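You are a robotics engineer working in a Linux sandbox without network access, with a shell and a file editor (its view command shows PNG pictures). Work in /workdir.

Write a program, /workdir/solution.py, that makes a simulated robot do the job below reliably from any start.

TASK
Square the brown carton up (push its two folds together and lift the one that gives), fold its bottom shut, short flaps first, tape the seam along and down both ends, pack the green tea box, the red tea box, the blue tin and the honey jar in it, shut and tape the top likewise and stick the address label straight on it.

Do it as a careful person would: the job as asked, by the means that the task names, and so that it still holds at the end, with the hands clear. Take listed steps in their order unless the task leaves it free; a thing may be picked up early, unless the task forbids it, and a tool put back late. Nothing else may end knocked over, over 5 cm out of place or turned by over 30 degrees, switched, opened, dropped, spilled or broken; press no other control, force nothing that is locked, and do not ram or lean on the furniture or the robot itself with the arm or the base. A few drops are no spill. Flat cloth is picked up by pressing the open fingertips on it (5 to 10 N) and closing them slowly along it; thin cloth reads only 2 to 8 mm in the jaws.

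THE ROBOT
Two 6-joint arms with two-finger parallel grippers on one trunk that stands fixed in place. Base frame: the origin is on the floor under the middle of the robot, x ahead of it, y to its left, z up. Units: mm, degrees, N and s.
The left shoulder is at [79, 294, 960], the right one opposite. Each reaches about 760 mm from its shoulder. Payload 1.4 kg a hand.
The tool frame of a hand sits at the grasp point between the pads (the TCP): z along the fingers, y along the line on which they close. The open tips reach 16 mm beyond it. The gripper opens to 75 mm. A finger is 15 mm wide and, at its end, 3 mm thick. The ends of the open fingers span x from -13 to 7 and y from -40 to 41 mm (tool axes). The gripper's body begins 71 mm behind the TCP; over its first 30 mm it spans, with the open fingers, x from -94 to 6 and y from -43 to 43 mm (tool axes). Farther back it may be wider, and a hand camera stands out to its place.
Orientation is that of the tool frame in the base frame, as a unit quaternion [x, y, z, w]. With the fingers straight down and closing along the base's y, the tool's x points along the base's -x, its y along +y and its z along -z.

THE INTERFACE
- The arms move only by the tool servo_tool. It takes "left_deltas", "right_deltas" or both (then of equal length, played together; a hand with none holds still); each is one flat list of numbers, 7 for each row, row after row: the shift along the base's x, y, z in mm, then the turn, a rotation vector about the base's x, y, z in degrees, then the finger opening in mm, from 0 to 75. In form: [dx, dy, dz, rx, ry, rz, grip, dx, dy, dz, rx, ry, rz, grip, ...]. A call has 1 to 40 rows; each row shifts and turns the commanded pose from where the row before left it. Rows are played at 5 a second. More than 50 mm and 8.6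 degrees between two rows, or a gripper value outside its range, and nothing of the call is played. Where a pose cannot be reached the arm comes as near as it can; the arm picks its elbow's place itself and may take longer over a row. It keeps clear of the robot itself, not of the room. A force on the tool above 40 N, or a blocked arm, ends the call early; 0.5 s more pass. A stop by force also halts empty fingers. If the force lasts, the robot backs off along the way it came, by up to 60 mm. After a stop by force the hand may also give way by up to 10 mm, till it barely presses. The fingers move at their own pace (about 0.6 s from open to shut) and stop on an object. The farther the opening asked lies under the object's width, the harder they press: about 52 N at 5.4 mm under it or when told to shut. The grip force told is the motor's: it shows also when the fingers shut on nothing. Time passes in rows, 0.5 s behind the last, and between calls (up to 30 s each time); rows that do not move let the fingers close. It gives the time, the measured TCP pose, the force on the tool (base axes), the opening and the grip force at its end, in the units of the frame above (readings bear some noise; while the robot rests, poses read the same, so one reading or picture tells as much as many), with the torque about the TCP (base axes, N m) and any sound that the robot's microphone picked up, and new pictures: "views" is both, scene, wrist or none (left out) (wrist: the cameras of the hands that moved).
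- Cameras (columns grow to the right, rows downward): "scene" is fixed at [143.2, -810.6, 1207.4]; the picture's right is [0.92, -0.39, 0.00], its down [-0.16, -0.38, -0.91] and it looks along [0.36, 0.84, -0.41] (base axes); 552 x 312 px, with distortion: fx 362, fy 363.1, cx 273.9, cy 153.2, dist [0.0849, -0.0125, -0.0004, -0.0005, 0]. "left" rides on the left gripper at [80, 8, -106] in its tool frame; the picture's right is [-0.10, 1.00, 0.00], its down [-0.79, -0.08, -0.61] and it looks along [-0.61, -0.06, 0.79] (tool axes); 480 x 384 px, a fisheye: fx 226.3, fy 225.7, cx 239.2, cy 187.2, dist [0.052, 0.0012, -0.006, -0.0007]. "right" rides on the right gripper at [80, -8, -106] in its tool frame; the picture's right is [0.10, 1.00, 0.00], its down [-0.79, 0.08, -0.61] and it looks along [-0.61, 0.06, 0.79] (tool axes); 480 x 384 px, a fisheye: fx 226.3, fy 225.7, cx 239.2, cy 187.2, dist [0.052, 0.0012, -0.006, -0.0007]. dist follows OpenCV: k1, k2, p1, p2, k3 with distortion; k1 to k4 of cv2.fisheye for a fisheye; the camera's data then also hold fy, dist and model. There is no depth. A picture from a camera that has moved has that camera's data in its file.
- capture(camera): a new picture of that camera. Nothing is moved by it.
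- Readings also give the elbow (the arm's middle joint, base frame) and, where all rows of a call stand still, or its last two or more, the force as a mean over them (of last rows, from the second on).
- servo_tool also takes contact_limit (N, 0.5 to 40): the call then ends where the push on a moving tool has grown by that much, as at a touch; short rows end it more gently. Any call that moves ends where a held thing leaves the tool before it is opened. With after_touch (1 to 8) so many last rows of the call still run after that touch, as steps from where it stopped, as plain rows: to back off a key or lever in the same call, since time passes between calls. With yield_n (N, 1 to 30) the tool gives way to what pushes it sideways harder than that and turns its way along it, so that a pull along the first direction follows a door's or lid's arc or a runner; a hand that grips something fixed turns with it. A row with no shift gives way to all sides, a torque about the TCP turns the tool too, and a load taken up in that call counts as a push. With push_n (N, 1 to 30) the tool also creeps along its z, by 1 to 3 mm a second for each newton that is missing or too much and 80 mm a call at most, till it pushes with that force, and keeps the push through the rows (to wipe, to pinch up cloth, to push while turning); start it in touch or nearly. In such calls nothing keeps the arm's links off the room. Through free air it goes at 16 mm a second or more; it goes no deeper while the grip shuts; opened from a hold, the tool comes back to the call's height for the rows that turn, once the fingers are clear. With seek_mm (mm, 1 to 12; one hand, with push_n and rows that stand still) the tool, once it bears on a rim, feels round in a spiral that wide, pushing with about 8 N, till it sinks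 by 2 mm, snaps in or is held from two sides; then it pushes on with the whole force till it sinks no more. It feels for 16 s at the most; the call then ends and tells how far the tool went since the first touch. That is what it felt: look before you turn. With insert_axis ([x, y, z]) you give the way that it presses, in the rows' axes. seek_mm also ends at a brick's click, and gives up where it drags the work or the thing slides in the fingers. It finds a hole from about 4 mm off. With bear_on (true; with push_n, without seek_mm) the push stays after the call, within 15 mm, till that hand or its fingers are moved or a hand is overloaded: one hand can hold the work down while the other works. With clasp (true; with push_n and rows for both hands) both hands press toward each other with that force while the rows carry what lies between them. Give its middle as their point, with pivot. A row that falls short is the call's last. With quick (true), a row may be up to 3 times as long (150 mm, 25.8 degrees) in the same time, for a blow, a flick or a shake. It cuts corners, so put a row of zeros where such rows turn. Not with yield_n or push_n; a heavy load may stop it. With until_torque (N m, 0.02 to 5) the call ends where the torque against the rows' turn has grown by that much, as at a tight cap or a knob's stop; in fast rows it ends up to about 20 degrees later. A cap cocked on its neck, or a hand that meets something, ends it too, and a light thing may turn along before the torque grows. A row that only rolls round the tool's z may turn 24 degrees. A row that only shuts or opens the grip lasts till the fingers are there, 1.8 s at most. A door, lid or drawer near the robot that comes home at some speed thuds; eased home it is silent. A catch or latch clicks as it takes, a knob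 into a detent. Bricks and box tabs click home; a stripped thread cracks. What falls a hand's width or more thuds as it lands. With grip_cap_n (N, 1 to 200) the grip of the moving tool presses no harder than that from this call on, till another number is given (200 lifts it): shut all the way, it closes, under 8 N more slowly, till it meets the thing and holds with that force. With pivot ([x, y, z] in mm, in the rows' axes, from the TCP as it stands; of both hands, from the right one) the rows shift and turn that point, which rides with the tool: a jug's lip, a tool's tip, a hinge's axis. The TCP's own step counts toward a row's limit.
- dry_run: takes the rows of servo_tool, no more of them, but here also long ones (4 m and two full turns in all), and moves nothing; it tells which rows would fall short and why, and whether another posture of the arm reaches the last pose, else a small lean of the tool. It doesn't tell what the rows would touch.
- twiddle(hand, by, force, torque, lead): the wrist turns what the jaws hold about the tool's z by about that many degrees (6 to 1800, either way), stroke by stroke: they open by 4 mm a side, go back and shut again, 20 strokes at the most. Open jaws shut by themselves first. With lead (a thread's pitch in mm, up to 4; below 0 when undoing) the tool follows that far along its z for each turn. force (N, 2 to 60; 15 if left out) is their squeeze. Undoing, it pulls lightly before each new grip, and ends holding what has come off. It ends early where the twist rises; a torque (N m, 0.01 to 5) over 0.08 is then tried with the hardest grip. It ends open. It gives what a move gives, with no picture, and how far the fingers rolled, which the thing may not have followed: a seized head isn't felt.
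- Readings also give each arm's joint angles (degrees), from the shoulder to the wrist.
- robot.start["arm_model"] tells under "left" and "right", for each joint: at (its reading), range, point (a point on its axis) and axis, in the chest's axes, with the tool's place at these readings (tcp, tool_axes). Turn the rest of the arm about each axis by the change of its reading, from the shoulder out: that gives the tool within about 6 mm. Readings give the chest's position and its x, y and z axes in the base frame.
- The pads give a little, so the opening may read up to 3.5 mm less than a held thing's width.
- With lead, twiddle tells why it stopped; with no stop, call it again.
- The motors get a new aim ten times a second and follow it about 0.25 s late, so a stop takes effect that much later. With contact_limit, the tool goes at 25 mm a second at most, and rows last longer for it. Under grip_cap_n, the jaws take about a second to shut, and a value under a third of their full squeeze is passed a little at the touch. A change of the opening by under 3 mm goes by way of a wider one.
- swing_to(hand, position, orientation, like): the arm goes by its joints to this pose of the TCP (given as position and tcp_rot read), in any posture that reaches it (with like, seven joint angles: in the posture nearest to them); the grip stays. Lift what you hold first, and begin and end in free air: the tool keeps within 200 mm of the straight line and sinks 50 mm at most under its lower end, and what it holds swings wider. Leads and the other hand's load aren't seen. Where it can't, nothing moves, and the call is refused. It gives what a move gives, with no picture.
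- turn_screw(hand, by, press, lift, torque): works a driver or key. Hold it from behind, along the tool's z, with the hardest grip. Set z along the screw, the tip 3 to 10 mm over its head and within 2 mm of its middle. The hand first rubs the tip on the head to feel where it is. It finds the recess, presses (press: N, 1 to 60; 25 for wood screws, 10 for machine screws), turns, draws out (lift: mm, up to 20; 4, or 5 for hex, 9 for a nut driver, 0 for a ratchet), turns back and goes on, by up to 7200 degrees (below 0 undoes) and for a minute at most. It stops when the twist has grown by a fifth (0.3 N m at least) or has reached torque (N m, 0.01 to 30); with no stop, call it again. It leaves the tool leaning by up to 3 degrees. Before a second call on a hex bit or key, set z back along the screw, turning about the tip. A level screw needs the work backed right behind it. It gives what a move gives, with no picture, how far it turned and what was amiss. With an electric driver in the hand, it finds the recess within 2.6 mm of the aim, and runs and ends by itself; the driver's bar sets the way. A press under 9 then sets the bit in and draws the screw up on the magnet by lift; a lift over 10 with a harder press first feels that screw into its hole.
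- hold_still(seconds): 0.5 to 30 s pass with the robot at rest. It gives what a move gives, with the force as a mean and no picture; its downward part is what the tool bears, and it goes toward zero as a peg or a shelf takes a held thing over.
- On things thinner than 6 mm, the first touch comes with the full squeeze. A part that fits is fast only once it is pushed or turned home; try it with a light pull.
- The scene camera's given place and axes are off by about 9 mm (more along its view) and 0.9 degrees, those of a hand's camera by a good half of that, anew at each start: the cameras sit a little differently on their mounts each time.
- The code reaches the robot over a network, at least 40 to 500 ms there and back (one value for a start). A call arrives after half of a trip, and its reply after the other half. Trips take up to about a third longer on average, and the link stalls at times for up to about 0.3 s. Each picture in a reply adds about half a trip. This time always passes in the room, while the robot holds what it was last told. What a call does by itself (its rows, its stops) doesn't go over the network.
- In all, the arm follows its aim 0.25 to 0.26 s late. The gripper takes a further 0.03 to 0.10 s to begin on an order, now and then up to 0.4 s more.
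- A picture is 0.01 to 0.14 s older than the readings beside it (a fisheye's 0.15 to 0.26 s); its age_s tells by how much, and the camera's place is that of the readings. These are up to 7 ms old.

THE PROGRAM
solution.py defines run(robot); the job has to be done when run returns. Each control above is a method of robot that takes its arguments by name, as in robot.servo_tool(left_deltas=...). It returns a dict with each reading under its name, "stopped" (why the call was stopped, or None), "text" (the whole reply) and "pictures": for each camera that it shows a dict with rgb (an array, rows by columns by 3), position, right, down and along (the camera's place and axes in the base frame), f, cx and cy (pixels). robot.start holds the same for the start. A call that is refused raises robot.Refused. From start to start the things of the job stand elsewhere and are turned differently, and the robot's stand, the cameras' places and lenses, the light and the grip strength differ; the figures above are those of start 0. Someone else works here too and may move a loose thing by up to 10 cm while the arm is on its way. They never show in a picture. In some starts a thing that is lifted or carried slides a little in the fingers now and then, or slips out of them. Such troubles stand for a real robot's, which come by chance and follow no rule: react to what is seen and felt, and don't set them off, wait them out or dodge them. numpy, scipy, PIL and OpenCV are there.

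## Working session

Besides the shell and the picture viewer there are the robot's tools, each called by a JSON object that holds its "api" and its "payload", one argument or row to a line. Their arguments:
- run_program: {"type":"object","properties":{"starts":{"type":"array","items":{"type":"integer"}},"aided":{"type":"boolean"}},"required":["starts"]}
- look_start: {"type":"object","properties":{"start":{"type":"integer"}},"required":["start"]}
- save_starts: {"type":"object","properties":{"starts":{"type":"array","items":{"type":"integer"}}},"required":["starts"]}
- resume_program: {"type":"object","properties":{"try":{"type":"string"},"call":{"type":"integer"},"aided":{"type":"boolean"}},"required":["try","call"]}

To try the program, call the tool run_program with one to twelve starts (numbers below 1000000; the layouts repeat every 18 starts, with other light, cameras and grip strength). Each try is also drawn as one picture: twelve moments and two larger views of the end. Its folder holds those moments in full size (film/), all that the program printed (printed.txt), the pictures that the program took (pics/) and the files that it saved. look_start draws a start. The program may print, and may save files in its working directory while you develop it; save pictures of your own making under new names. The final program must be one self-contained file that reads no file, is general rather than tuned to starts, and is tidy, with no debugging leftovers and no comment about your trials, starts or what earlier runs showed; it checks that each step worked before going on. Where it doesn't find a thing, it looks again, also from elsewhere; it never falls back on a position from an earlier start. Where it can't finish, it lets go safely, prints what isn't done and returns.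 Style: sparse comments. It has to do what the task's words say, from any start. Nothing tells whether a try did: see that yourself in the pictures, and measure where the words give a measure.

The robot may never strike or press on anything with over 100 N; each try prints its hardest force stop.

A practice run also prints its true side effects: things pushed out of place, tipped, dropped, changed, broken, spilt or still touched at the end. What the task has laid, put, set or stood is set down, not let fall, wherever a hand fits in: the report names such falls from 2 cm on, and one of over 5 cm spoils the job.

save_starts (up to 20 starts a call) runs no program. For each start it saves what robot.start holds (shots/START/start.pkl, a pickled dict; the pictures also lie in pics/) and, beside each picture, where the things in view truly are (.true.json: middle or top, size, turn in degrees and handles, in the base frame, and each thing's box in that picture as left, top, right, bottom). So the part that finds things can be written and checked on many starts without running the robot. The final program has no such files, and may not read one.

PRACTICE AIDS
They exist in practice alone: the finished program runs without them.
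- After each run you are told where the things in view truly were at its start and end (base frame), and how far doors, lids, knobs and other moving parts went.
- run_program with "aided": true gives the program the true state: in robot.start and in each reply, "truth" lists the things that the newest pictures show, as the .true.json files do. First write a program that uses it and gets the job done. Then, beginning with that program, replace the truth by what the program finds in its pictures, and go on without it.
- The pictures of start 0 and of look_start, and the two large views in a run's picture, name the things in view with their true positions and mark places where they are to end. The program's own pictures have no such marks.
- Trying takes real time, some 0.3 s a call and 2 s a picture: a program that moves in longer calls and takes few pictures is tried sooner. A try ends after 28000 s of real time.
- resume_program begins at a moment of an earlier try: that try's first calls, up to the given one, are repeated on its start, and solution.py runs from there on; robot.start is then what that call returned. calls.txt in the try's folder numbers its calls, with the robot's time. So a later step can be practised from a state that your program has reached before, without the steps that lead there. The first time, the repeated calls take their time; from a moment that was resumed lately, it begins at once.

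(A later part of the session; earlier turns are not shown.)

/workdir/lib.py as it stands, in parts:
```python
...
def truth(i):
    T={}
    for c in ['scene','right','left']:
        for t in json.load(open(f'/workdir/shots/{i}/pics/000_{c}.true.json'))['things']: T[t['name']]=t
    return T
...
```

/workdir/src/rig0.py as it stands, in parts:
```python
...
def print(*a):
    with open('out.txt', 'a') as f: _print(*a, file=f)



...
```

View /workdir/v/a.png

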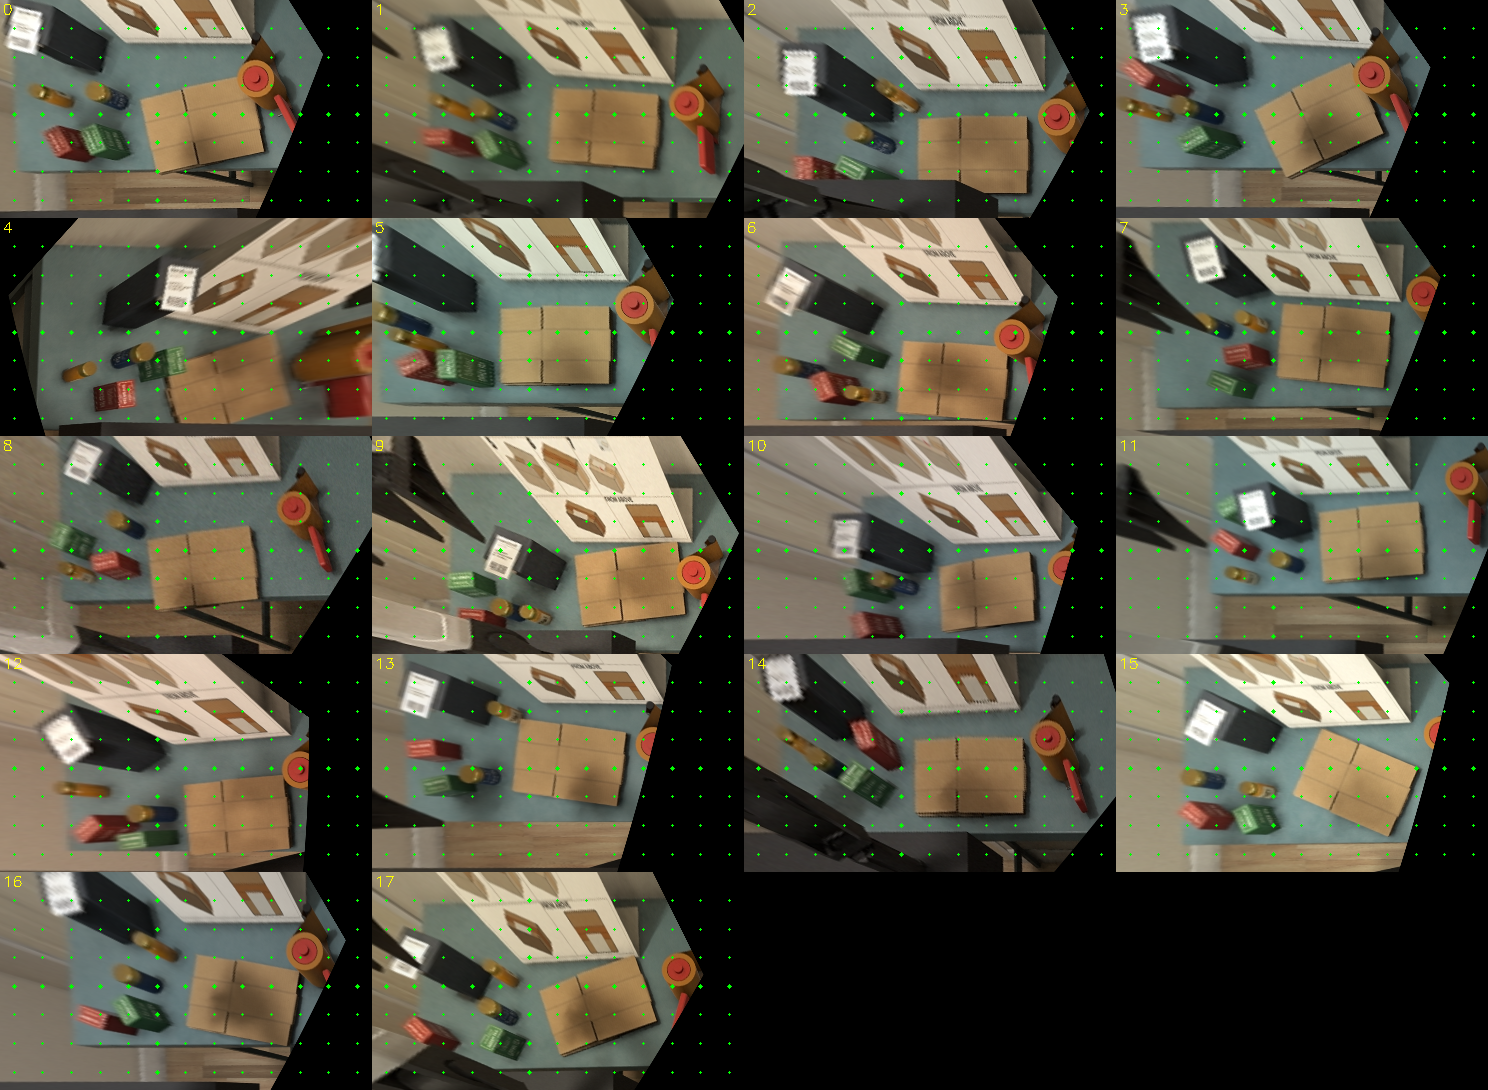

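```bash
cd /workdir && ls && cat src/kin.py src/cam.py src/rig0.py
```

```text
__pycache__
cal.pkl
cal1.py
cal2.py
exp
fake.py
last
lib.py
mk
mont.py
pics
pv
runs
shots
solution.py
src
start0
v
import numpy as np
import cv2
from scipy.spatial.transform import Rotation as Rot

HANDS = ('left', 'right')
SIDE = {'left': 1.0, 'right': -1.0}
X, Y, Z = np.eye(3)


def unit(v):
    v = np.asarray(v, float)
    return v / np.linalg.norm(v)


def turn(axis, deg):
    return Rot.from_rotvec(unit(axis) * np.radians(deg)).as_matrix()


def rotvec(R):
    return Rot.from_matrix(R).as_rotvec(degrees=True)


def from_rotvec(v):
    return Rot.from_rotvec(v, degrees=True).as_matrix()


def pose(p=(0, 0, 0), R=np.eye(3)):
    T = np.eye(4)
    T[:3, :3], T[:3, 3] = R, p
    return T


def inv(T):
    return pose(-T[:3, :3].T @ T[:3, 3], T[:3, :3].T)


def at(T, p):
    return np.asarray(p, float) @ T[:3, :3].T + T[:3, 3]


def axes(z, x):
    """Tool axes: fingers along z, camera side as near to x as may be."""
    z = unit(z)
    x = unit(np.asarray(x, float) - z * np.dot(x, z))
    return np.column_stack([x, np.cross(z, x), z])


def wrap(a, period=360.0):
    return (a + period / 2) % period - period / 2


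def chain(hand, q):
    """Tool pose, and each joint's point and axis, at the six joint angles."""
    s = SIDE[hand]
    R = turn(Z, -s * q[0])
    p1 = np.array([60.0, 300.0 * s, 960.0])
    p2 = p1 + 20.0 * R[:, 0]
    p3 = p2 + 264.0 * (R @ turn(Y, q[1]))[:, 2]
    p4 = p3 + 252.2 * (R @ turn(Y, q[1] + q[2] - 13.76))[:, 2]
    R4 = R @ turn(Y, q[1] + q[2] + q[3])
    p5 = p4 + 74.0 * R4[:, 2]
    R5 = R4 @ turn(X, -s * (q[4] - 90.0))
    R6 = R5 @ turn(Z, -s * q[5])
    tool = pose(p5 + R6 @ [44.0, 0.0, 166.2], R6)
    return (tool, np.array([p1, p2, p3, p4, p5, p5]),
            np.array([-s * Z, R[:, 1], R[:, 1], R[:, 1], -s * R4[:, 0], -s * R5[:, 2]]))


LOW = np.array([-148.0, -88.0, 20.0, -88.0, 2.0, -118.0])
HIGH = np.array([173.0, 118.0, 175.0, 88.0, 178.0, 118.0])


def joints(hand, T):
    """Joint angles for a tool pose and their least margin in degrees (below 0: out of reach)."""
    s = SIDE[hand]
    w = at(T, [-44.0, 0.0, -166.2]) - [60.0, 300.0 * s, 960.0]
    az = np.degrees(np.arctan2(w[1], w[0]))
    M = turn(Z, -az) @ T[:3, :3]
    pitch = np.degrees(np.arctan2(M[0, 2], M[2, 2]))
    pitch += 360.0 * (pitch < -45.0)
    side = np.degrees(np.arcsin(np.clip(-M[1, 2], -1, 1)))
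    roll = np.degrees(np.arctan2(M[1, 0], M[1, 1]))
    r = np.hypot(w[0], w[1]) - 20.0 - 74.0 * np.sin(np.radians(pitch))
    h = w[2] - 74.0 * np.cos(np.radians(pitch))
    c = (r * r + h * h - 264.0 ** 2 - 252.2 ** 2) / (2 * 264.0 * 252.2)
    bend = np.arccos(np.clip(c, -1, 1))
    q2 = np.degrees(np.arctan2(r, h) - np.arctan2(252.2 * np.sin(bend), 264.0 + 252.2 * np.cos(bend)))
    q3 = np.degrees(bend) + 13.76
    q = np.array([-s * az, q2, q3, pitch - q2 - q3, 90.0 - s * side, -s * roll])
    return q, min(np.min(q - LOW), np.min(HIGH - q)) - 100.0 * max(0.0, c - 1.0)


class View:
    """One picture with its lens; T is the camera's pose in the base frame."""

    def __init__(self, pic, T=None):
        self.rgb = np.asarray(pic['rgb'], np.uint8)
        self.f = np.array([pic['f'], pic.get('fy', pic['f'])], float)
        self.c = np.array([pic['cx'], pic['cy']], float)
        self.k = np.asarray(pic.get('dist', np.zeros(5)), float)
        self.fish = pic.get('model') == 'fisheye'
        R = np.column_stack([pic['right'], pic['down'], pic['along']])
        self.told = pose(pic['position'], Rot.from_matrix(R).as_matrix())
        self.T = self.told if T is None else T

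    def project(self, P, T=None):
        p = at(inv(self.T if T is None else T), P)
        k = self.k
        if self.fish:
            r = np.hypot(p[..., 0], p[..., 1]) + 1e-9
            a = np.minimum(np.arctan2(r, p[..., 2]), 1.6)
            d = p[..., :2] * (a * (1 + k[0] * a ** 2 + k[1] * a ** 4 + k[2] * a ** 6 + k[3] * a ** 8) / r)[..., None]
        else:
            n = p[..., :2] / np.maximum(p[..., 2:], 1.0)
            x, y = n[..., 0], n[..., 1]
            r2 = np.minimum(x * x + y * y, 3.0)
            s = 1 + k[0] * r2 + k[1] * r2 ** 2 + k[4] * r2 ** 3
            d = np.stack([x * s + 2 * k[2] * x * y + k[3] * (r2 + 2 * x * x),
                          y * s + k[2] * (r2 + 2 * y * y) + 2 * k[3] * x * y], -1)
        return d * self.f + self.c

    def rays(self, px):
        px = np.asarray(px, float)
        d = (px - self.c) / self.f
        k = self.k
        rd = np.linalg.norm(d, axis=-1, keepdims=True) + 1e-9
        a = rd.copy()
        for _ in range(8):
            a = rd / (1 + k[0] * a ** 2 + k[1] * a ** 4 + (k[2] * a ** 6 + k[3] * a ** 8 if self.fish else k[4] * a ** 6))
        if not self.fish:
            a = np.arctan(a)
        return np.concatenate([d / rd * np.sin(a), np.cos(a)], -1) @ self.T[:3, :3].T

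    def on_plane(self, px, z):
        r, o = self.rays(px), self.T[:3, 3]
        return o + r * ((z - o[2]) / np.minimum(r[..., 2], -1e-3))[..., None]


import pickle, time
np.set_printoptions(precision=1, suppress=True, linewidth=200)
DOWN = axes(-Z, -X)
KP = np.array([80., 80, 80, 10, 10, 10])
_print = print
def print(*a):
    with open('out.txt', 'a') as f: _print(*a, file=f)



def blend(A, B, t):
    return pose(A[:3, 3] + t * (B[:3, 3] - A[:3, 3]),
                from_rotvec(t * rotvec(B[:3, :3] @ A[:3, :3].T)) @ A[:3, :3])


class Rig:
    def __init__(self, robot, st=None, res=None):
        cal = pickle.load(open('/workdir/cal.pkl','rb')); cal.update({(None,h): dict(dq=np.zeros(6), base=np.zeros(6)) for h in HANDS}); self.dq = {h: cal[st,h]['dq'] for h in HANDS}
        self.B = {h: pose([60,300*SIDE[h],900])@pose(cal[st,h]['base'][:3],from_rotvec(cal[st,h]['base'][3:]))@pose([-60,-300*SIDE[h],-900]) for h in HANDS}
        self.off = {h: np.eye(4) for h in HANDS}
        self.robot = robot
        self.now = robot.start
        self.cmd = {h: self.read(h) for h in HANDS}
        self.grip = {h: (0.0 if self.now[h + '_grip_force'] > 5 else float(np.clip(self.now[h + '_opening'],0,75))) for h in HANDS}
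        self.truth = {}
        self.log = []
        self.n = 0
        if res:
            import glob
            with open(glob.glob('/workdir/runs/%03d_*' % res[0])[0] + '/log.pkl', 'rb') as f:
                while True:
                    e = pickle.load(f)
                    for t in e.get('truth', []):
                        self.truth[t['name'].replace('brown carton ', '')] = dict(t, n=e['n'])
                    if e['n'] == res[1]: break
            self.cmd, self.grip, self.n = e['cmd'], e['grip'], e['n']
        self.note(self.now)

    def note(self, r):
        for t in r.get('truth', []):
            self.truth[t['name'].replace('brown carton ', '')] = dict(t, n=self.n)
        e = {k: v for k, v in r.items() if k not in ('text',)}
        e['cmd'] = {h: self.cmd[h].copy() for h in HANDS}
        e['pose'] = {h: self.read(h) for h in HANDS}
        e['grip'] = dict(self.grip)
        e['n'] = self.n
        with open('log.pkl', 'ab') as f:
            pickle.dump(e, f)

    def read(self, h):
        return self.B[h] @ chain(h, np.delete(self.now[h + '_joint angles'], 2) + self.dq[h])[0]

    def q(self, h, T):
        q, m = joints(h, inv(self.B[h]) @ T)
        q = q - self.dq[h]
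        return q, min(np.min(q - LOW), np.min(HIGH - q), m + 6)

    def raw(self, h, T):
        return chain(h, self.q(h, T)[0])[0]

    def loaded(self, h, T, F, point=None, M=(0, 0, 0)):
        q = joints(h, inv(self.B[h]) @ T)[0]
        _, P, A = chain(h, q)
        point = at(inv(self.B[h]), T[:3, 3] if point is None else point)
        tau = (A * (np.cross(point - P, F) / 1000 + M)).sum(1)
        return self.B[h] @ chain(h, q + np.degrees(tau / KP))[0]

    def force(self, h):
        return np.array(self.now[h + '_wrist_force'])

    def capture(self, cam):
        r = self.robot.capture(camera=cam)
        self.n += 1
        self.note(r)
        return r

    def play(self, paths, views='none', **opts):
        n = max(len(p) for p in paths.values())
        for h, path in paths.items():
            m = min(self.q(h, T)[1] for T, g in path)
            if m < 0:
                k = int(np.argmin([self.q(h, T)[1] for T, g in path]))
                print('   !!', h[0], self.q(h, path[k][0])[0].round(), round(m))
        for k in range(0, n, 40):
            args = dict(opts)
            for h, path in paths.items():
                rows = []
                for i in range(k, min(n, k + 40)):
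                    T, g = path[min(i, len(path) - 1)]
                    C, N = self.raw(h, self.cmd[h]), self.raw(h, T)
                    rows += [*(N[:3, 3] - C[:3, 3]), *rotvec(N[:3, :3] @ C[:3, :3].T), g]
                    self.cmd[h], self.grip[h] = T, g
                args[h + '_deltas'] = [float(v) for v in rows]
            self.now = self.robot.servo_tool(views=views if k + 40 >= n else 'none', **args)
            self.n += 1
            odd = [l for l in self.now['text'].split('\n') if not l.startswith(('left_', 'right_', 'time_s', 'chest')) and 'joints allow' not in l]
            if odd or self.now['stopped']:
                print('   #%d' % self.n, [o[:150] for o in odd])
            broke = self.now['stopped'] or any('out of reach' in l for l in odd)
            if broke:
                for h in paths:
                    self.cmd[h] = self.read(h)
            self.note(self.now)
            if broke:
                if 'contact_limit' not in opts: raise RuntimeError('broke')
                return False
        return True

    def move(self, step=25.0, spin=6.0, grip=None, rest=0, **kw):
        goals = {h: kw.pop(h) for h in HANDS if h in kw}
        goals = {h: g if isinstance(g, list) else [g] for h, g in goals.items()}
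        grips = {h: (grip.get(h, self.grip[h]) if isinstance(grip, dict) else self.grip[h] if grip is None else grip) for h in goals}
        paths = {h: [] for h in goals}
        last = {h: self.cmd[h] for h in goals}
        for k in range(max(len(g) for g in goals.values())):
            nxt = {h: g[min(k, len(g) - 1)] for h, g in goals.items()}
            n = max(max(np.linalg.norm(nxt[h][:3, 3] - last[h][:3, 3]) / step,
                        np.linalg.norm(rotvec(nxt[h][:3, :3] @ last[h][:3, :3].T)) / spin) for h in goals)
            n = max(1, int(np.ceil(n - 1e-6)))
            for h in goals:
                paths[h] += [(blend(last[h], nxt[h], (i + 1) / n), grips[h]) for i in range(n)]
            last = nxt
        for h in goals:
            paths[h] += [paths[h][-1]] * rest
        return self.play(paths, **kw)

    def fix(self, n=2, **goals):
        for _ in range(n):
            new = {}
            for h, G in goals.items():
                M = self.read(h)
                new[h] = pose(self.cmd[h][:3, 3] + G[:3, 3] - M[:3, 3], G[:3, :3] @ M[:3, :3].T @ self.cmd[h][:3, :3])
            self.move(**new)

    def show(self, tag='', hands=HANDS, things=('brown carton',)):
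        s = '#%d t%.0f %s' % (self.n, self.now['time_s'], tag)
        for h in hands:
            s += ' | %s %s e%s F%s o%.0f' % (h[0], self.read(h)[:3, 3].round(), (self.read(h)[:3, 3] - self.cmd[h][:3, 3]).round(), self.force(h).round(), self.now[h + '_opening'])
        T = {k: t for k, t in self.truth.items() if t['n'] == self.n}
        for k in things:
            if k in T:
                s += ' | %s %s y%s t%s' % (k[-3:], [int(v) for v in T[k]['centre']], T[k].get('yaw'), T[k].get('tilt'))
        if 'brown carton' in things:
            s += ' ' + ' '.join('%s%g' % (''.join(w[0] for w in k.split()[:2]), t['now']) for k, t in sorted(T.items()) if 'now' in t and abs(t['now']) > 0.9 and k not in ('back wall', 'right wall' if 'left wall' in T else ''))
        print(s.replace('. ', ' ').replace('.]', ']').replace('  ', ' ').replace('  ', ' '))


def sd(a): return np.sin(np.radians(a))
def cd(a): return np.cos(np.radians(a))

CAM = {h: pose([80, 8*SIDE[h], -106], axes([-.61, -.06*SIDE[h], .79], [-.1*SIDE[h], 1, 0])) for h in HANDS}
def eye(g, h, pos, target):
    best = None
    for roll in range(0, 360, 15):
        for off in (0, 15):
            R = axes(np.array(target, float) - pos, X + .01*Y) @ turn(Z, roll) @ turn(X, -off)
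            T = pose(pos, R) @ inv(CAM[h])
            low = at(T, [[0,40,16],[0,-40,16],[-94,43,-71],[-94,-43,-71],[-94,43,-110],[-94,-43,-110]])[:,2].min()
            m = min(g.q(h, T)[1], 15) - np.abs(g.q(h,T)[0]-g.q(h,g.cmd[h])[0]).max()/30 - max(0, 815-low)
            if best is None or m > best[0]: best = (m, T)
    print('eye', round(best[0]))
    return best[1] if best[0] > -5 else None

def jpath(g, h, T):
    q0, q1 = g.q(h, g.cmd[h])[0], g.q(h, T)[0]
    n = max(1, int(np.abs(q1 - q0).max() / 12))
    return [g.B[h] @ chain(h, g.dq[h] + q0 + (q1 - q0) * (i + 1) / n)[0] for i in range(n)]
```

```bash
cd /workdir && cat exp/e1.py && cat lib.py fake.py mk last pv mont.py
```

```text
def run(robot):
    g = Rig(robot, 0, (23, 60))
    def frame():
        c = g.truth['inside']
        return pose([c['top'][0], c['top'][1], 740], turn(Z, c['yaw'])) @ pose([0,45,0])
    C = frame()
    def P(p, R, tip): return C @ pose(p, R) @ pose(-np.array(tip, float))
    tl = [-3, 0, 16]
    RR = axes([-sd(28), 0, -cd(28)], -Y); tr = [-3, -39, 16]
    def tp(): print('    tips', at(inv(frame()), at(g.read('left'), tl)), at(inv(frame()), at(g.read('right'), tr)), g.truth['inside']['yaw'])
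    def arc(a, F=1):
        T = P([110+140*cd(a)+4*sd(a), -100, 3+140*sd(a)-4*cd(a)], RR, tr)
        return g.loaded('right', T, F*(C[:3,:3]@[-2.5*sd(a),0,2.5*cd(a)]), at(T,tr))
    g.move(right=[arc(a, .4) for a in range(110, 40, -10)], step=12)
    up = pose([0,0,30])@g.read('left')
    RL = axes([0.35, sd(40), -cd(40)], -X)
    g.move(left=up); g.show('up')
    g.move(right=pose([0,-120,60])@g.cmd['right'])
    # push the carton away a little so that the left hand gets out
    g.move(left=pose([0,0,190])@g.cmd['left'], step=8, views='scene'); g.show('out')
    g.move(left=jpath(g, 'left', pose([300,250,1000], DOWN)))
    C = frame()
    def arc(a, F=0):
        T = P([90+150*cd(a), 0, 7+150*sd(a)], RR, tr)
        return g.loaded('right', T, C[:3,:3]@[-F*.4*sd(a),0,-F], at(T,tr))
    for top in (140, 155, 170):
        C = frame(); a0 = int(g.truth['left wall']['now'])
        g.move(right=[pose([0,0,40])@arc(a0), arc(a0)])
        g.move(right=[arc(a, 6) for a in range(a0, top, 5)] + [arc(top, 6)], step=8, views='scene'); g.show(top, ['right'])
        g.move(right=[arc(a, 2) for a in range(top, top-70, -5)]+[pose([0,0,30])@arc(top-70)], step=8, rest=3, views='scene'); g.show('back', ['right'])
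        if g.truth['left wall']['now'] > 86: break
    g.move(right=g.cmd['right'], rest=30); g.show('later', ['right'])
import json,pickle,glob
for f in ('kin','cam'): exec(open(f'/workdir/src/{f}.py').read())
np.set_printoptions(precision=1, suppress=True, linewidth=200)
from PIL import Image
def start(i): return pickle.load(open(f'/workdir/shots/{i}/start.pkl','rb'))
def truth(i):
    T={}
    for c in ['scene','right','left']:
        for t in json.load(open(f'/workdir/shots/{i}/pics/000_{c}.true.json'))['things']: T[t['name']]=t
    return T
def rundir(k):
    if k==-1: return sorted(glob.glob('/workdir/runs/*'))[-1]
    if isinstance(k,tuple): return sorted(glob.glob(f'/workdir/runs/{k[0]:03d}_*start{k[1]}'))[0]
    return sorted(glob.glob(f'/workdir/runs/{int(k):03d}_*'))[0]
def log(k):
    out=[]
    with open(rundir(k)+'/log.pkl','rb') as f:
        while True:
            try: out.append(pickle.load(f))
            except EOFError: return out
def ortho(v,z,x0,x1,y0,y1,res=2):
    xs=np.arange(x1,x0,-res); ys=np.arange(y1,y0,-res)
    P=np.stack(list(np.meshgrid(xs,ys,indexing='ij'))+[np.full((len(xs),len(ys)),z)],-1).astype(float)
    m=v.project(P).astype(np.float32)
    return cv2.remap(v.rgb,m[...,0],m[...,1],cv2.INTER_LINEAR)
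def tile(ims,cols,out='/workdir/v/a.png'):
    h=max(i.shape[0] for i in ims); w=max(i.shape[1] for i in ims)
    W=np.zeros((h*((len(ims)+cols-1)//cols),w*cols,3),np.uint8)
    for k,i in enumerate(ims):
        if i.ndim==2: i=np.dstack([i]*3)
        W[k//cols*h:k//cols*h+i.shape[0],k%cols*w:k%cols*w+i.shape[1]]=i
    Image.fromarray(W).save(out)

def flat_truth(T):
    T={k.replace('brown carton ',''):v for k,v in T.items()}
    M={'brown carton':(0,0),'left wall':(-35,0),'back wall':(149.9,0),'right wall':(185.2,0),'left bottom flap':(-35,-84.9),'left top flap':(-35,84.9),'right bottom flap':(185.2,-84.9),'right top flap':(185.2,84.9),'front bottom flap':(0,-88.8),'front top flap':(0,88.8),'back bottom flap':(149.9,-88.8),'back top flap':(149.9,88.8)}
    a=np.array([complex(*M[k]) for k in M if k in T]); b=np.array([complex(*T[k]['centre'][:2]) for k in M if k in T])
    r=np.vdot(a-a.mean(),b-b.mean()); r/=abs(r); o=b.mean()-r*a.mean()
    return pose([o.real,o.imag,740],turn(Z,np.degrees(np.angle(r))))

CAM = {h: pose([80, 8*SIDE[h], -106], axes([-.61, -.06*SIDE[h], .79], [-.1*SIDE[h], 1, 0])) for h in HANDS}
def calview(st,h,e):
    p=pickle.load(open('/workdir/cal.pkl','rb'))[st,h]
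    v=View(e['pictures'][h]); q=np.delete(e[h+'_joint angles'],2); B=pose([60,300*SIDE[h],900])
    v.tool=B@pose(p['base'][:3],from_rotvec(p['base'][3:]))@inv(B)@chain(h,q+p['dq'])[0]
    v.T=v.tool@inv(chain(h,q)[0])@v.told@pose(p['mount'][:3],from_rotvec(p['mount'][3:]))
    return v
def plan(v,F,x0,x1,y0,y1,res=.5,grid=20):
    xs=np.arange(x0,x1,res); ys=np.arange(y1,y0,-res)
    P=np.stack(list(np.meshgrid(xs,ys))+[np.zeros((len(ys),len(xs)))],-1)
    m=v.project(at(F,P)).astype(np.float32)
    im=cv2.remap(v.rgb,m[...,0],m[...,1],cv2.INTER_CUBIC)
    if grid:
        for x in range(int(np.ceil(x0/grid))*grid,x1,grid):
            cv2.putText(im,str(x),(int((x-x0)/res)-8,10),0,.35,(255,255,0))
            for y in range(int(np.ceil(y0/grid))*grid,y1,grid):
                cv2.circle(im,(int((x-x0)/res),int((y1-y)/res)),1,(0,255,0),-1)
                cv2.putText(im,str(y),(0,int((y1-y)/res)+3),0,.35,(255,255,0))
    return im
import sys,os
from lib import *
class Fake:
    class Refused(Exception): pass
    def __init__(s,st,res=None):
        s.start=dict(start(st)); T=truth(st)
        for d in sorted(glob.glob(f'/workdir/runs/0[01][68]_start{st}')):
            for e in log((6 if st in (10,1,14) else 18,st)): T.update({t['name']:t for t in e['truth']})
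        if res:
            for e in log(res[0]):
                T.update({t['name']:t for t in e['truth']})
                if e['n']==res[1]: s.start=dict(e); break
        s.start['truth']=list(T.values()); s.start['text']=''; s.start['stopped']=None
        s.T={h:chain(h,np.delete(s.start[h+'_joint angles'],2))[0] for h in HANDS}; s.t=0
    def servo_tool(s,**k):
        r=dict(s.start)
        for h in HANDS:
            for row in np.reshape(k.get(h+'_deltas',[]),(-1,7)):
                assert np.linalg.norm(row[:3])<50 and np.linalg.norm(row[3:6])<8.6,row
                s.T[h]=pose(s.T[h][:3,3]+row[:3],from_rotvec(row[3:6])@s.T[h][:3,:3]); s.t+=.2
            r[h+'_joint angles']=list(np.insert(joints(h,s.T[h])[0],2,0))
        r['time_s']=s.t; r['pictures']={}
        return r
    def capture(s,**k): return s.servo_tool()
    hold_still=capture
os.makedirs('/tmp/fake',exist_ok=True); os.chdir('/tmp/fake'); os.system('rm -f *; touch out.txt')
a=[int(x) for x in sys.argv[1:]]
ns={}; exec(open('/workdir/solution.py').read(),ns); ns['run'](Fake(a[0],a[1:]))
os.system('grep -A1 "!!" out.txt | cut -c1-100 | head -40')
#!/bin/bash
cd /workdir; cat src/kin.py src/cam.py src/rig0.py "$@" > solution.py; python3 -m py_compile solution.py; date
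#!/bin/bash
cd /workdir; d=$(ls -d runs/* | tail -1); echo $d $(date +%T); cat $d/out.txt | cut -c1-260 | tail -${1:-60}
#!/bin/bash
# pv cols scale glob... : montage of the last run's pictures
cd /workdir; d=${D:-$(ls -d runs/* | tail -1)}; c=$1; s=$2; shift; shift; fs=""
for p in "$@"; do for f in $d/pics/${p%%@*}.png; do if [[ $p == *@* ]]; then fs="$fs $f@${p##*@}"; else fs="$fs $f"; fi; done; done
rm -f v/a.png; ./mont.py v/a.png $c $s $fs
#!/usr/bin/env python3
# usage: mont.py out cols scale files...
import sys
from PIL import Image, ImageDraw
out,cols,sc=sys.argv[1],int(sys.argv[2]),float(sys.argv[3])
fs=sys.argv[4:]
ims=[]
for f in fs:
    crop=None
    if '@' in f:
        f,c=f.split('@'); crop=[int(x) for x in c.split(',')]
    im=Image.open(f).convert('RGB')
    if crop: im=im.crop(crop)
    im=im.resize((int(im.width*sc),int(im.height*sc)),Image.LANCZOS)
    ImageDraw.Draw(im).text((3,3),'/'.join(f.split('/')[-3:]).replace('pics/','').replace('.png',''),fill=(255,255,0))
    ims.append(im)
w=max(i.width for i in ims);h=max(i.height for i in ims)
rows=(len(ims)+cols-1)//cols
W=Image.new('RGB',(w*cols,h*rows))
for k,im in enumerate(ims): W.paste(im,((k%cols)*w,(k//cols)*h))
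W.save(out)
```

View /workdir/start0/pics/000_scene.png

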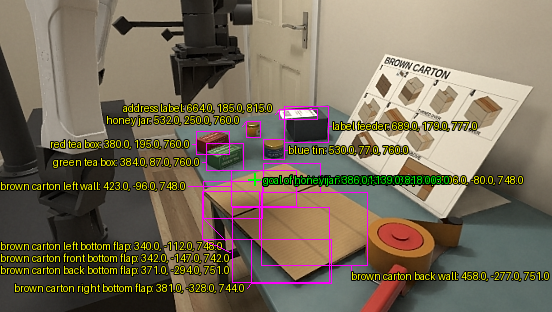

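```bash
cd /workdir && cat exp/e1_lift.py exp/e3.py; ls runs runs/023_start0; cat runs/023_start0/out.txt | cut -c1-220 | tail -30; python -c "
from lib import *
for k,t in truth(0).items(): print(k,{a:b for a,b in t.items() if a not in('name','box')})"
```

```text
def run(robot):
    g = Rig(robot, 0, (19, 17))
    def frame():
        c = g.truth['brown carton']
        return pose([c['centre'][0], c['centre'][1], 740], turn(Z, c['yaw']))   # x = u (right), y = v (away)
    C = frame()
    def P(p, R, tip): return C @ pose(p, R) @ pose(-np.array(tip, float))
    tl = [-3, 0, 16]
    RR = axes([-sd(28), 0, -cd(28)], -Y); tr = [-3, -39, 16]
    def tp(): print('    tips', at(inv(frame()), at(g.read('left'), tl)), at(inv(frame()), at(g.read('right'), tr)))
    g.move(right=P([270, -100, 40], RR, tr)); g.move(right=P([270, -100, -3], RR, tr), step=8); g.show(); tp()
    for a in range(0, 24, 3):
        T = P([110+150*cd(a), -100, 150*sd(a)-2], RR, tr)
        g.move(right=g.loaded('right', T, C[:3,:3]@[-5,0,0], at(T,tr)), step=5); g.show(a); tp()
    g.move(left=g.cmd['left'], right=g.cmd['right'], views='both'); g.show()

GRIP = pose([-48, -17.5, 0], axes([sd(20), 0, -cd(20)], X))           # tool in gun frame
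ROLLER = np.array([141.5, -50.5, 0])
def run(robot):
    g = Rig(robot, 10, (16, 8))
    h = 'right'
    c = g.truth['brown carton']
    C = pose([c['centre'][0], c['centre'][1], 740], turn(Z, c['yaw']))
    def gun(u, w, down, F=(0,0,0), v=0):
        R = axes(-Y, -Z) @ turn(Z, -down)
        G = C @ pose([u, v, w], R) @ pose(-ROLLER)
        p = at(G, ROLLER); W = np.array([0,0,4.0])
        return g.loaded(h, G @ GRIP, C[:3,:3]@F + W, p, np.cross(at(G, [15,-5,0])-p, W)/1000)
    def rp(): print('   roller', at(inv(C) @ g.read(h) @ inv(GRIP), ROLLER), g.now['right_moment'])
    g.move(right=gun(230, 50, -25), step=10); g.show('', [h]); rp()
    g.move(right=gun(230, 24, -25, [0,0,-12]), step=10); g.show('', [h]); rp()
    for u in (200, 170, 140):
        g.move(right=gun(u, 24, -25, [0,0,-12]), step=5, views='scene' if u==140 else 'none'); g.show(u, [h]); rp()
    g.move(right=[gun(140, 60, -25), gun(200, 60, 25)], step=10); g.show('', [h]); rp()
    g.move(right=gun(200, 24, 25, [0,0,-8]), step=10); g.show('', [h]); rp()
    for u in (170, 140, 110):
        g.move(right=gun(u, 24, 25, [0,0,-8]), step=5, views='scene' if u==110 else 'none'); g.show(u, [h]); rp()
    g.move(left=g.cmd['left'], right=gun(110, 60, 25), step=10, views='both'); g.show('', [h]); rp(); print([k for k in g.truth if 'flap' not in k]); print(g.truth['red tape gun'])
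runs:
002_start8
003_start0
004_start17
005_start10
006_start1
006_start10
006_start14
007_start10
008_start10
009_start10
010_start1
011_start1
012_start1
013_start10
014_start10
015_start10
016_start10
017_start10
018_start0
018_start5
019_start0
020_start0
021_start0
022_start0
023_start0
024_start0

runs/023_start0:
calls.txt
film
film.png
log.pkl
out.txt
pics
printed.txt
solution.py
#41 t65 70 | r [ 359 -266 903] e[ 3 -8 -8] F[ 2 -2 -2] o75 fb-2.4 lw68.3 rb5.2
#42 t67 80 | r [ 354 -246 910] e[ 2 -8 -7] F[-0 -3 -3] o75 fb-2.4 lw77.7 rb5.2
#43 t69 90 | r [ 349 -224 914] e[ 2 -7 -5] F[ 2 -2 -0] o75 fb-2.4 lw87.6 rb5
    tips [  24.5 -126.6    2.7] [ 112.6 -105.8  141.1] -76.0
#44 t71 ('back', 80) | r [ 354 -248 913] e[-1 -3 -1] F[-2 -0 -1] o75 fb-1.4 lw78.6 rb4.6
#45 t73 ('back', 70) | r [ 358 -268 907] e[-1 -1 -1] F[-3 0 -0] o75 lw70.1 rb4.2
#46 t74 ('back', 60) | r [ 364 -288 897] e[-0 -1 0] F[-4 2 -1] o75 lw61 rb3.3
#47 t76 ('back', 50) | r [ 368 -306 883] e[-0 -0 1] F[-2 1 -1] o75 lw52.5 rb2.7
#48 t78 ('back', 40) | r [ 370 -321 866] e[-1 0 1] F[-1 1 0] o75 lw44 rb1.9
#49 t80 ('back', 30) | r [ 373 -334 848] e[-1 1 3] F[0 0 1] o75 lw35.9 rb1.5
#50 t81 ('back', 20) | r [ 377 -343 826] e[0 1 3] F[0 0 2] o75 lw32.7 rb1.4
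#51 t84 30 | r [ 369 -326 847] e[ 1 -2 -3] F[ 2 -1 -0] o75 lw37.9 rb1.4
#52 t86 40 | r [ 367 -315 865] e[ 0 -4 -5] F[ 0 -1 -1] o75 lw45.6 rb1.7
#53 t87 50 | r [ 364 -299 883] e[ 1 -3 -3] F[ 4 -2 -2] o75 lw54.7 rb1.8
#54 t89 60 | r [ 361 -283 896] e[ 1 -5 -4] F[ 2 -1 -0] o75 lw62.5 rb2.5
#55 t91 70 | r [ 357 -265 907] e[ 1 -6 -4] F[ 3 -2 -1] o75 fb-1.1 lw71.2 rb2.9
#56 t93 80 | r [ 352 -244 912] e[ 1 -6 -5] F[ 1 -2 -0] o75 fb-1.1 lw80.1 rb3.5
#57 t95 90 | r [ 348 -224 915] e[ 0 -7 -4] F[ 2 -2 -1] o75 fb-1.1 lw88.5 rb4.1
#58 t97 100 | r [ 343 -202 914] e[-0 -7 -2] F[ 4 -2 -1] o75 fb-1 lw97.7 rb4.1
#59 t99 110 | r [ 340 -180 907] e[ 1 -5 -2] F[ 3 -2 2] o75 lw107.1 rb4.1
#60 t101 120 | r [ 334 -158 897] e[-1 -3 0] F[ 1 -0 1] o75 lw116.9 rb4.1
    tips [  24.4 -125.7    1.8] [  46.5 -103.1  125. ] -76.0
#61 t102 ('back', 110) | r [ 338 -178 906] e[-2 -0 -2] F[-1 -1 -1] o75 lw108.8 rb3.6
#62 t104 ('back', 100) | r [ 344 -200 915] e[-1 -1 0] F[-3 -0 0] o75 lw99.2 rb3.2
#63 t106 ('back', 90) | r [ 349 -223 917] e[-0 -1 -0] F[-4 1 -1] o75 lw89.8 rb2.8
#64 t108 ('back', 80) | r [ 354 -245 915] e[-0 0 1] F[-1 0 -0] o75 lw81.2 rb2.4
#65 t109 ('back', 70) | r [ 359 -265 908] e[-1 2 1] F[-2 0 -0] o75 lw72.6 rb1.9
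#66 t111 ('back', 60) | r [ 364 -285 898] e[-0 2 2] F[-3 1 -0] o75 lw63.4 rb1.5
#67 t113 ('back', 50) | r [ 367 -304 885] e[-1 2 2] F[1 0 1] o75 lw58.7 rb1.4
#68 t114 | l [ 305 -162 753] e[-0 5 -1] F[-0 0 8] o0 | r [ 367 -304 884] e[-1 1 2] F[-2 1 0] o75 | ton [431, -114, 742] y-76.0 t0 lw58.7 rb1.4
brown carton {'centre': [430.0, -130.0, 742.0], 'size': [220.0, 101.0, 4.0], 'yaw': -79.0, 'tilt': 0, 'foot_top_z': [740.0, 743.0]}
green tea box {'centre': [384.0, 87.0, 760.0], 'size': [85.0, 52.0, 40.0], 'yaw': -159.0, 'tilt': 0, 'foot_top_z': [740.0, 780.0]}
brown carton inside {'top': [386.0, -139.0, 818.0], 'size': [208.0, 138.0], 'yaw': -79.0}
red tea box {'centre': [380.0, 195.0, 760.0], 'size': [85.0, 52.0, 40.0], 'yaw': -153.0, 'tilt': 0, 'foot_top_z': [740.0, 780.0]}
blue tin {'centre': [530.0, 77.0, 760.0], 'size': [58.0, 58.0, 40.0], 'yaw': -5.0, 'tilt': 0, 'foot_top_z': [740.0, 780.0]}
honey jar {'centre': [532.0, 250.0, 760.0], 'size': [46.0, 46.0, 41.0], 'yaw': 75.0, 'tilt': 0, 'foot_top_z': [740.0, 781.0]}
address label {'centre': [664.0, 185.0, 815.0], 'size': [76.0, 114.0, 0.0], 'yaw': -104.0, 'tilt': 0, 'foot_top_z': [814.0, 816.0]}
brown carton left bottom flap {'centre': [340.0, -112.0, 748.0], 'handles': [[315.0, -141.0, 749.0]], 'moves': 'turns', 'axis': [0.19, -0.98, 0.03], 'pivot': [377.0, -105.0, 748.0], 'now': 0.0, 'shut_open': [90.0, 0.0]}
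brown carton front bottom flap {'centre': [342.0, -147.0, 742.0], 'handles': [[306.0, -118.0, 742.0]], 'moves': 'turns', 'axis': [-0.19, 0.98, 0.0], 'pivot': [380.0, -140.0, 742.0], 'now': 0.0, 'shut_open': [90.0, 0.0]}
brown carton left wall {'centre': [423.0, -96.0, 748.0], 'moves': 'turns', 'axis': [-0.98, -0.19, 0.0], 'pivot': [437.0, -169.0, 749.0], 'now': 2.0, 'shut_open': [90.0, 0.0]}
brown carton back bottom flap {'centre': [371.0, -294.0, 751.0], 'handles': [[348.0, -335.0, 751.0]], 'moves': 'turns', 'axis': [0.19, -0.98, 0.0], 'pivot': [408.0, -287.0, 751.0], 'now': 0.0, 'shut_open': [90.0, 0.0]}
brown carton left top flap {'centre': [506.0, -80.0, 748.0], 'handles': [[536.0, -74.0, 748.0]], 'moves': 'turns', 'axis': [-0.19, 0.98, -0.03], 'pivot': [469.0, -87.0, 748.0], 'now': 0.0, 'shut_open': [90.0, 0.0]}
label feeder {'centre': [689.0, 179.0, 777.0], 'size': [120.0, 118.0, 75.0], 'yaw': -104.0, 'tilt': 0, 'foot_top_z': [740.0, 815.0]}
brown carton right bottom flap {'centre': [381.0, -328.0, 744.0], 'handles': [[347.0, -310.0, 744.0]], 'moves': 'turns', 'axis': [-0.19, 0.98, -0.03], 'pivot': [419.0, -321.0, 744.0], 'now': -0.0, 'shut_open': [90.0, 0.0]}
brown carton back wall {'centre': [458.0, -277.0, 751.0], 'moves': 'turns', 'axis': [-0.98, -0.19, 0.0], 'pivot': [479.0, -385.0, 749.0], 'now': 178.0, 'shut_open': [90.0, 0.0]}
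brown carton front top flap {'centre': [517.0, -113.0, 742.0], 'handles': [[546.0, -108.0, 742.0]], 'moves': 'turns', 'axis': [0.19, -0.98, 0.0], 'pivot': [479.0, -121.0, 742.0], 'now': 0.0, 'shut_open': [90.0, 0.0]}
```

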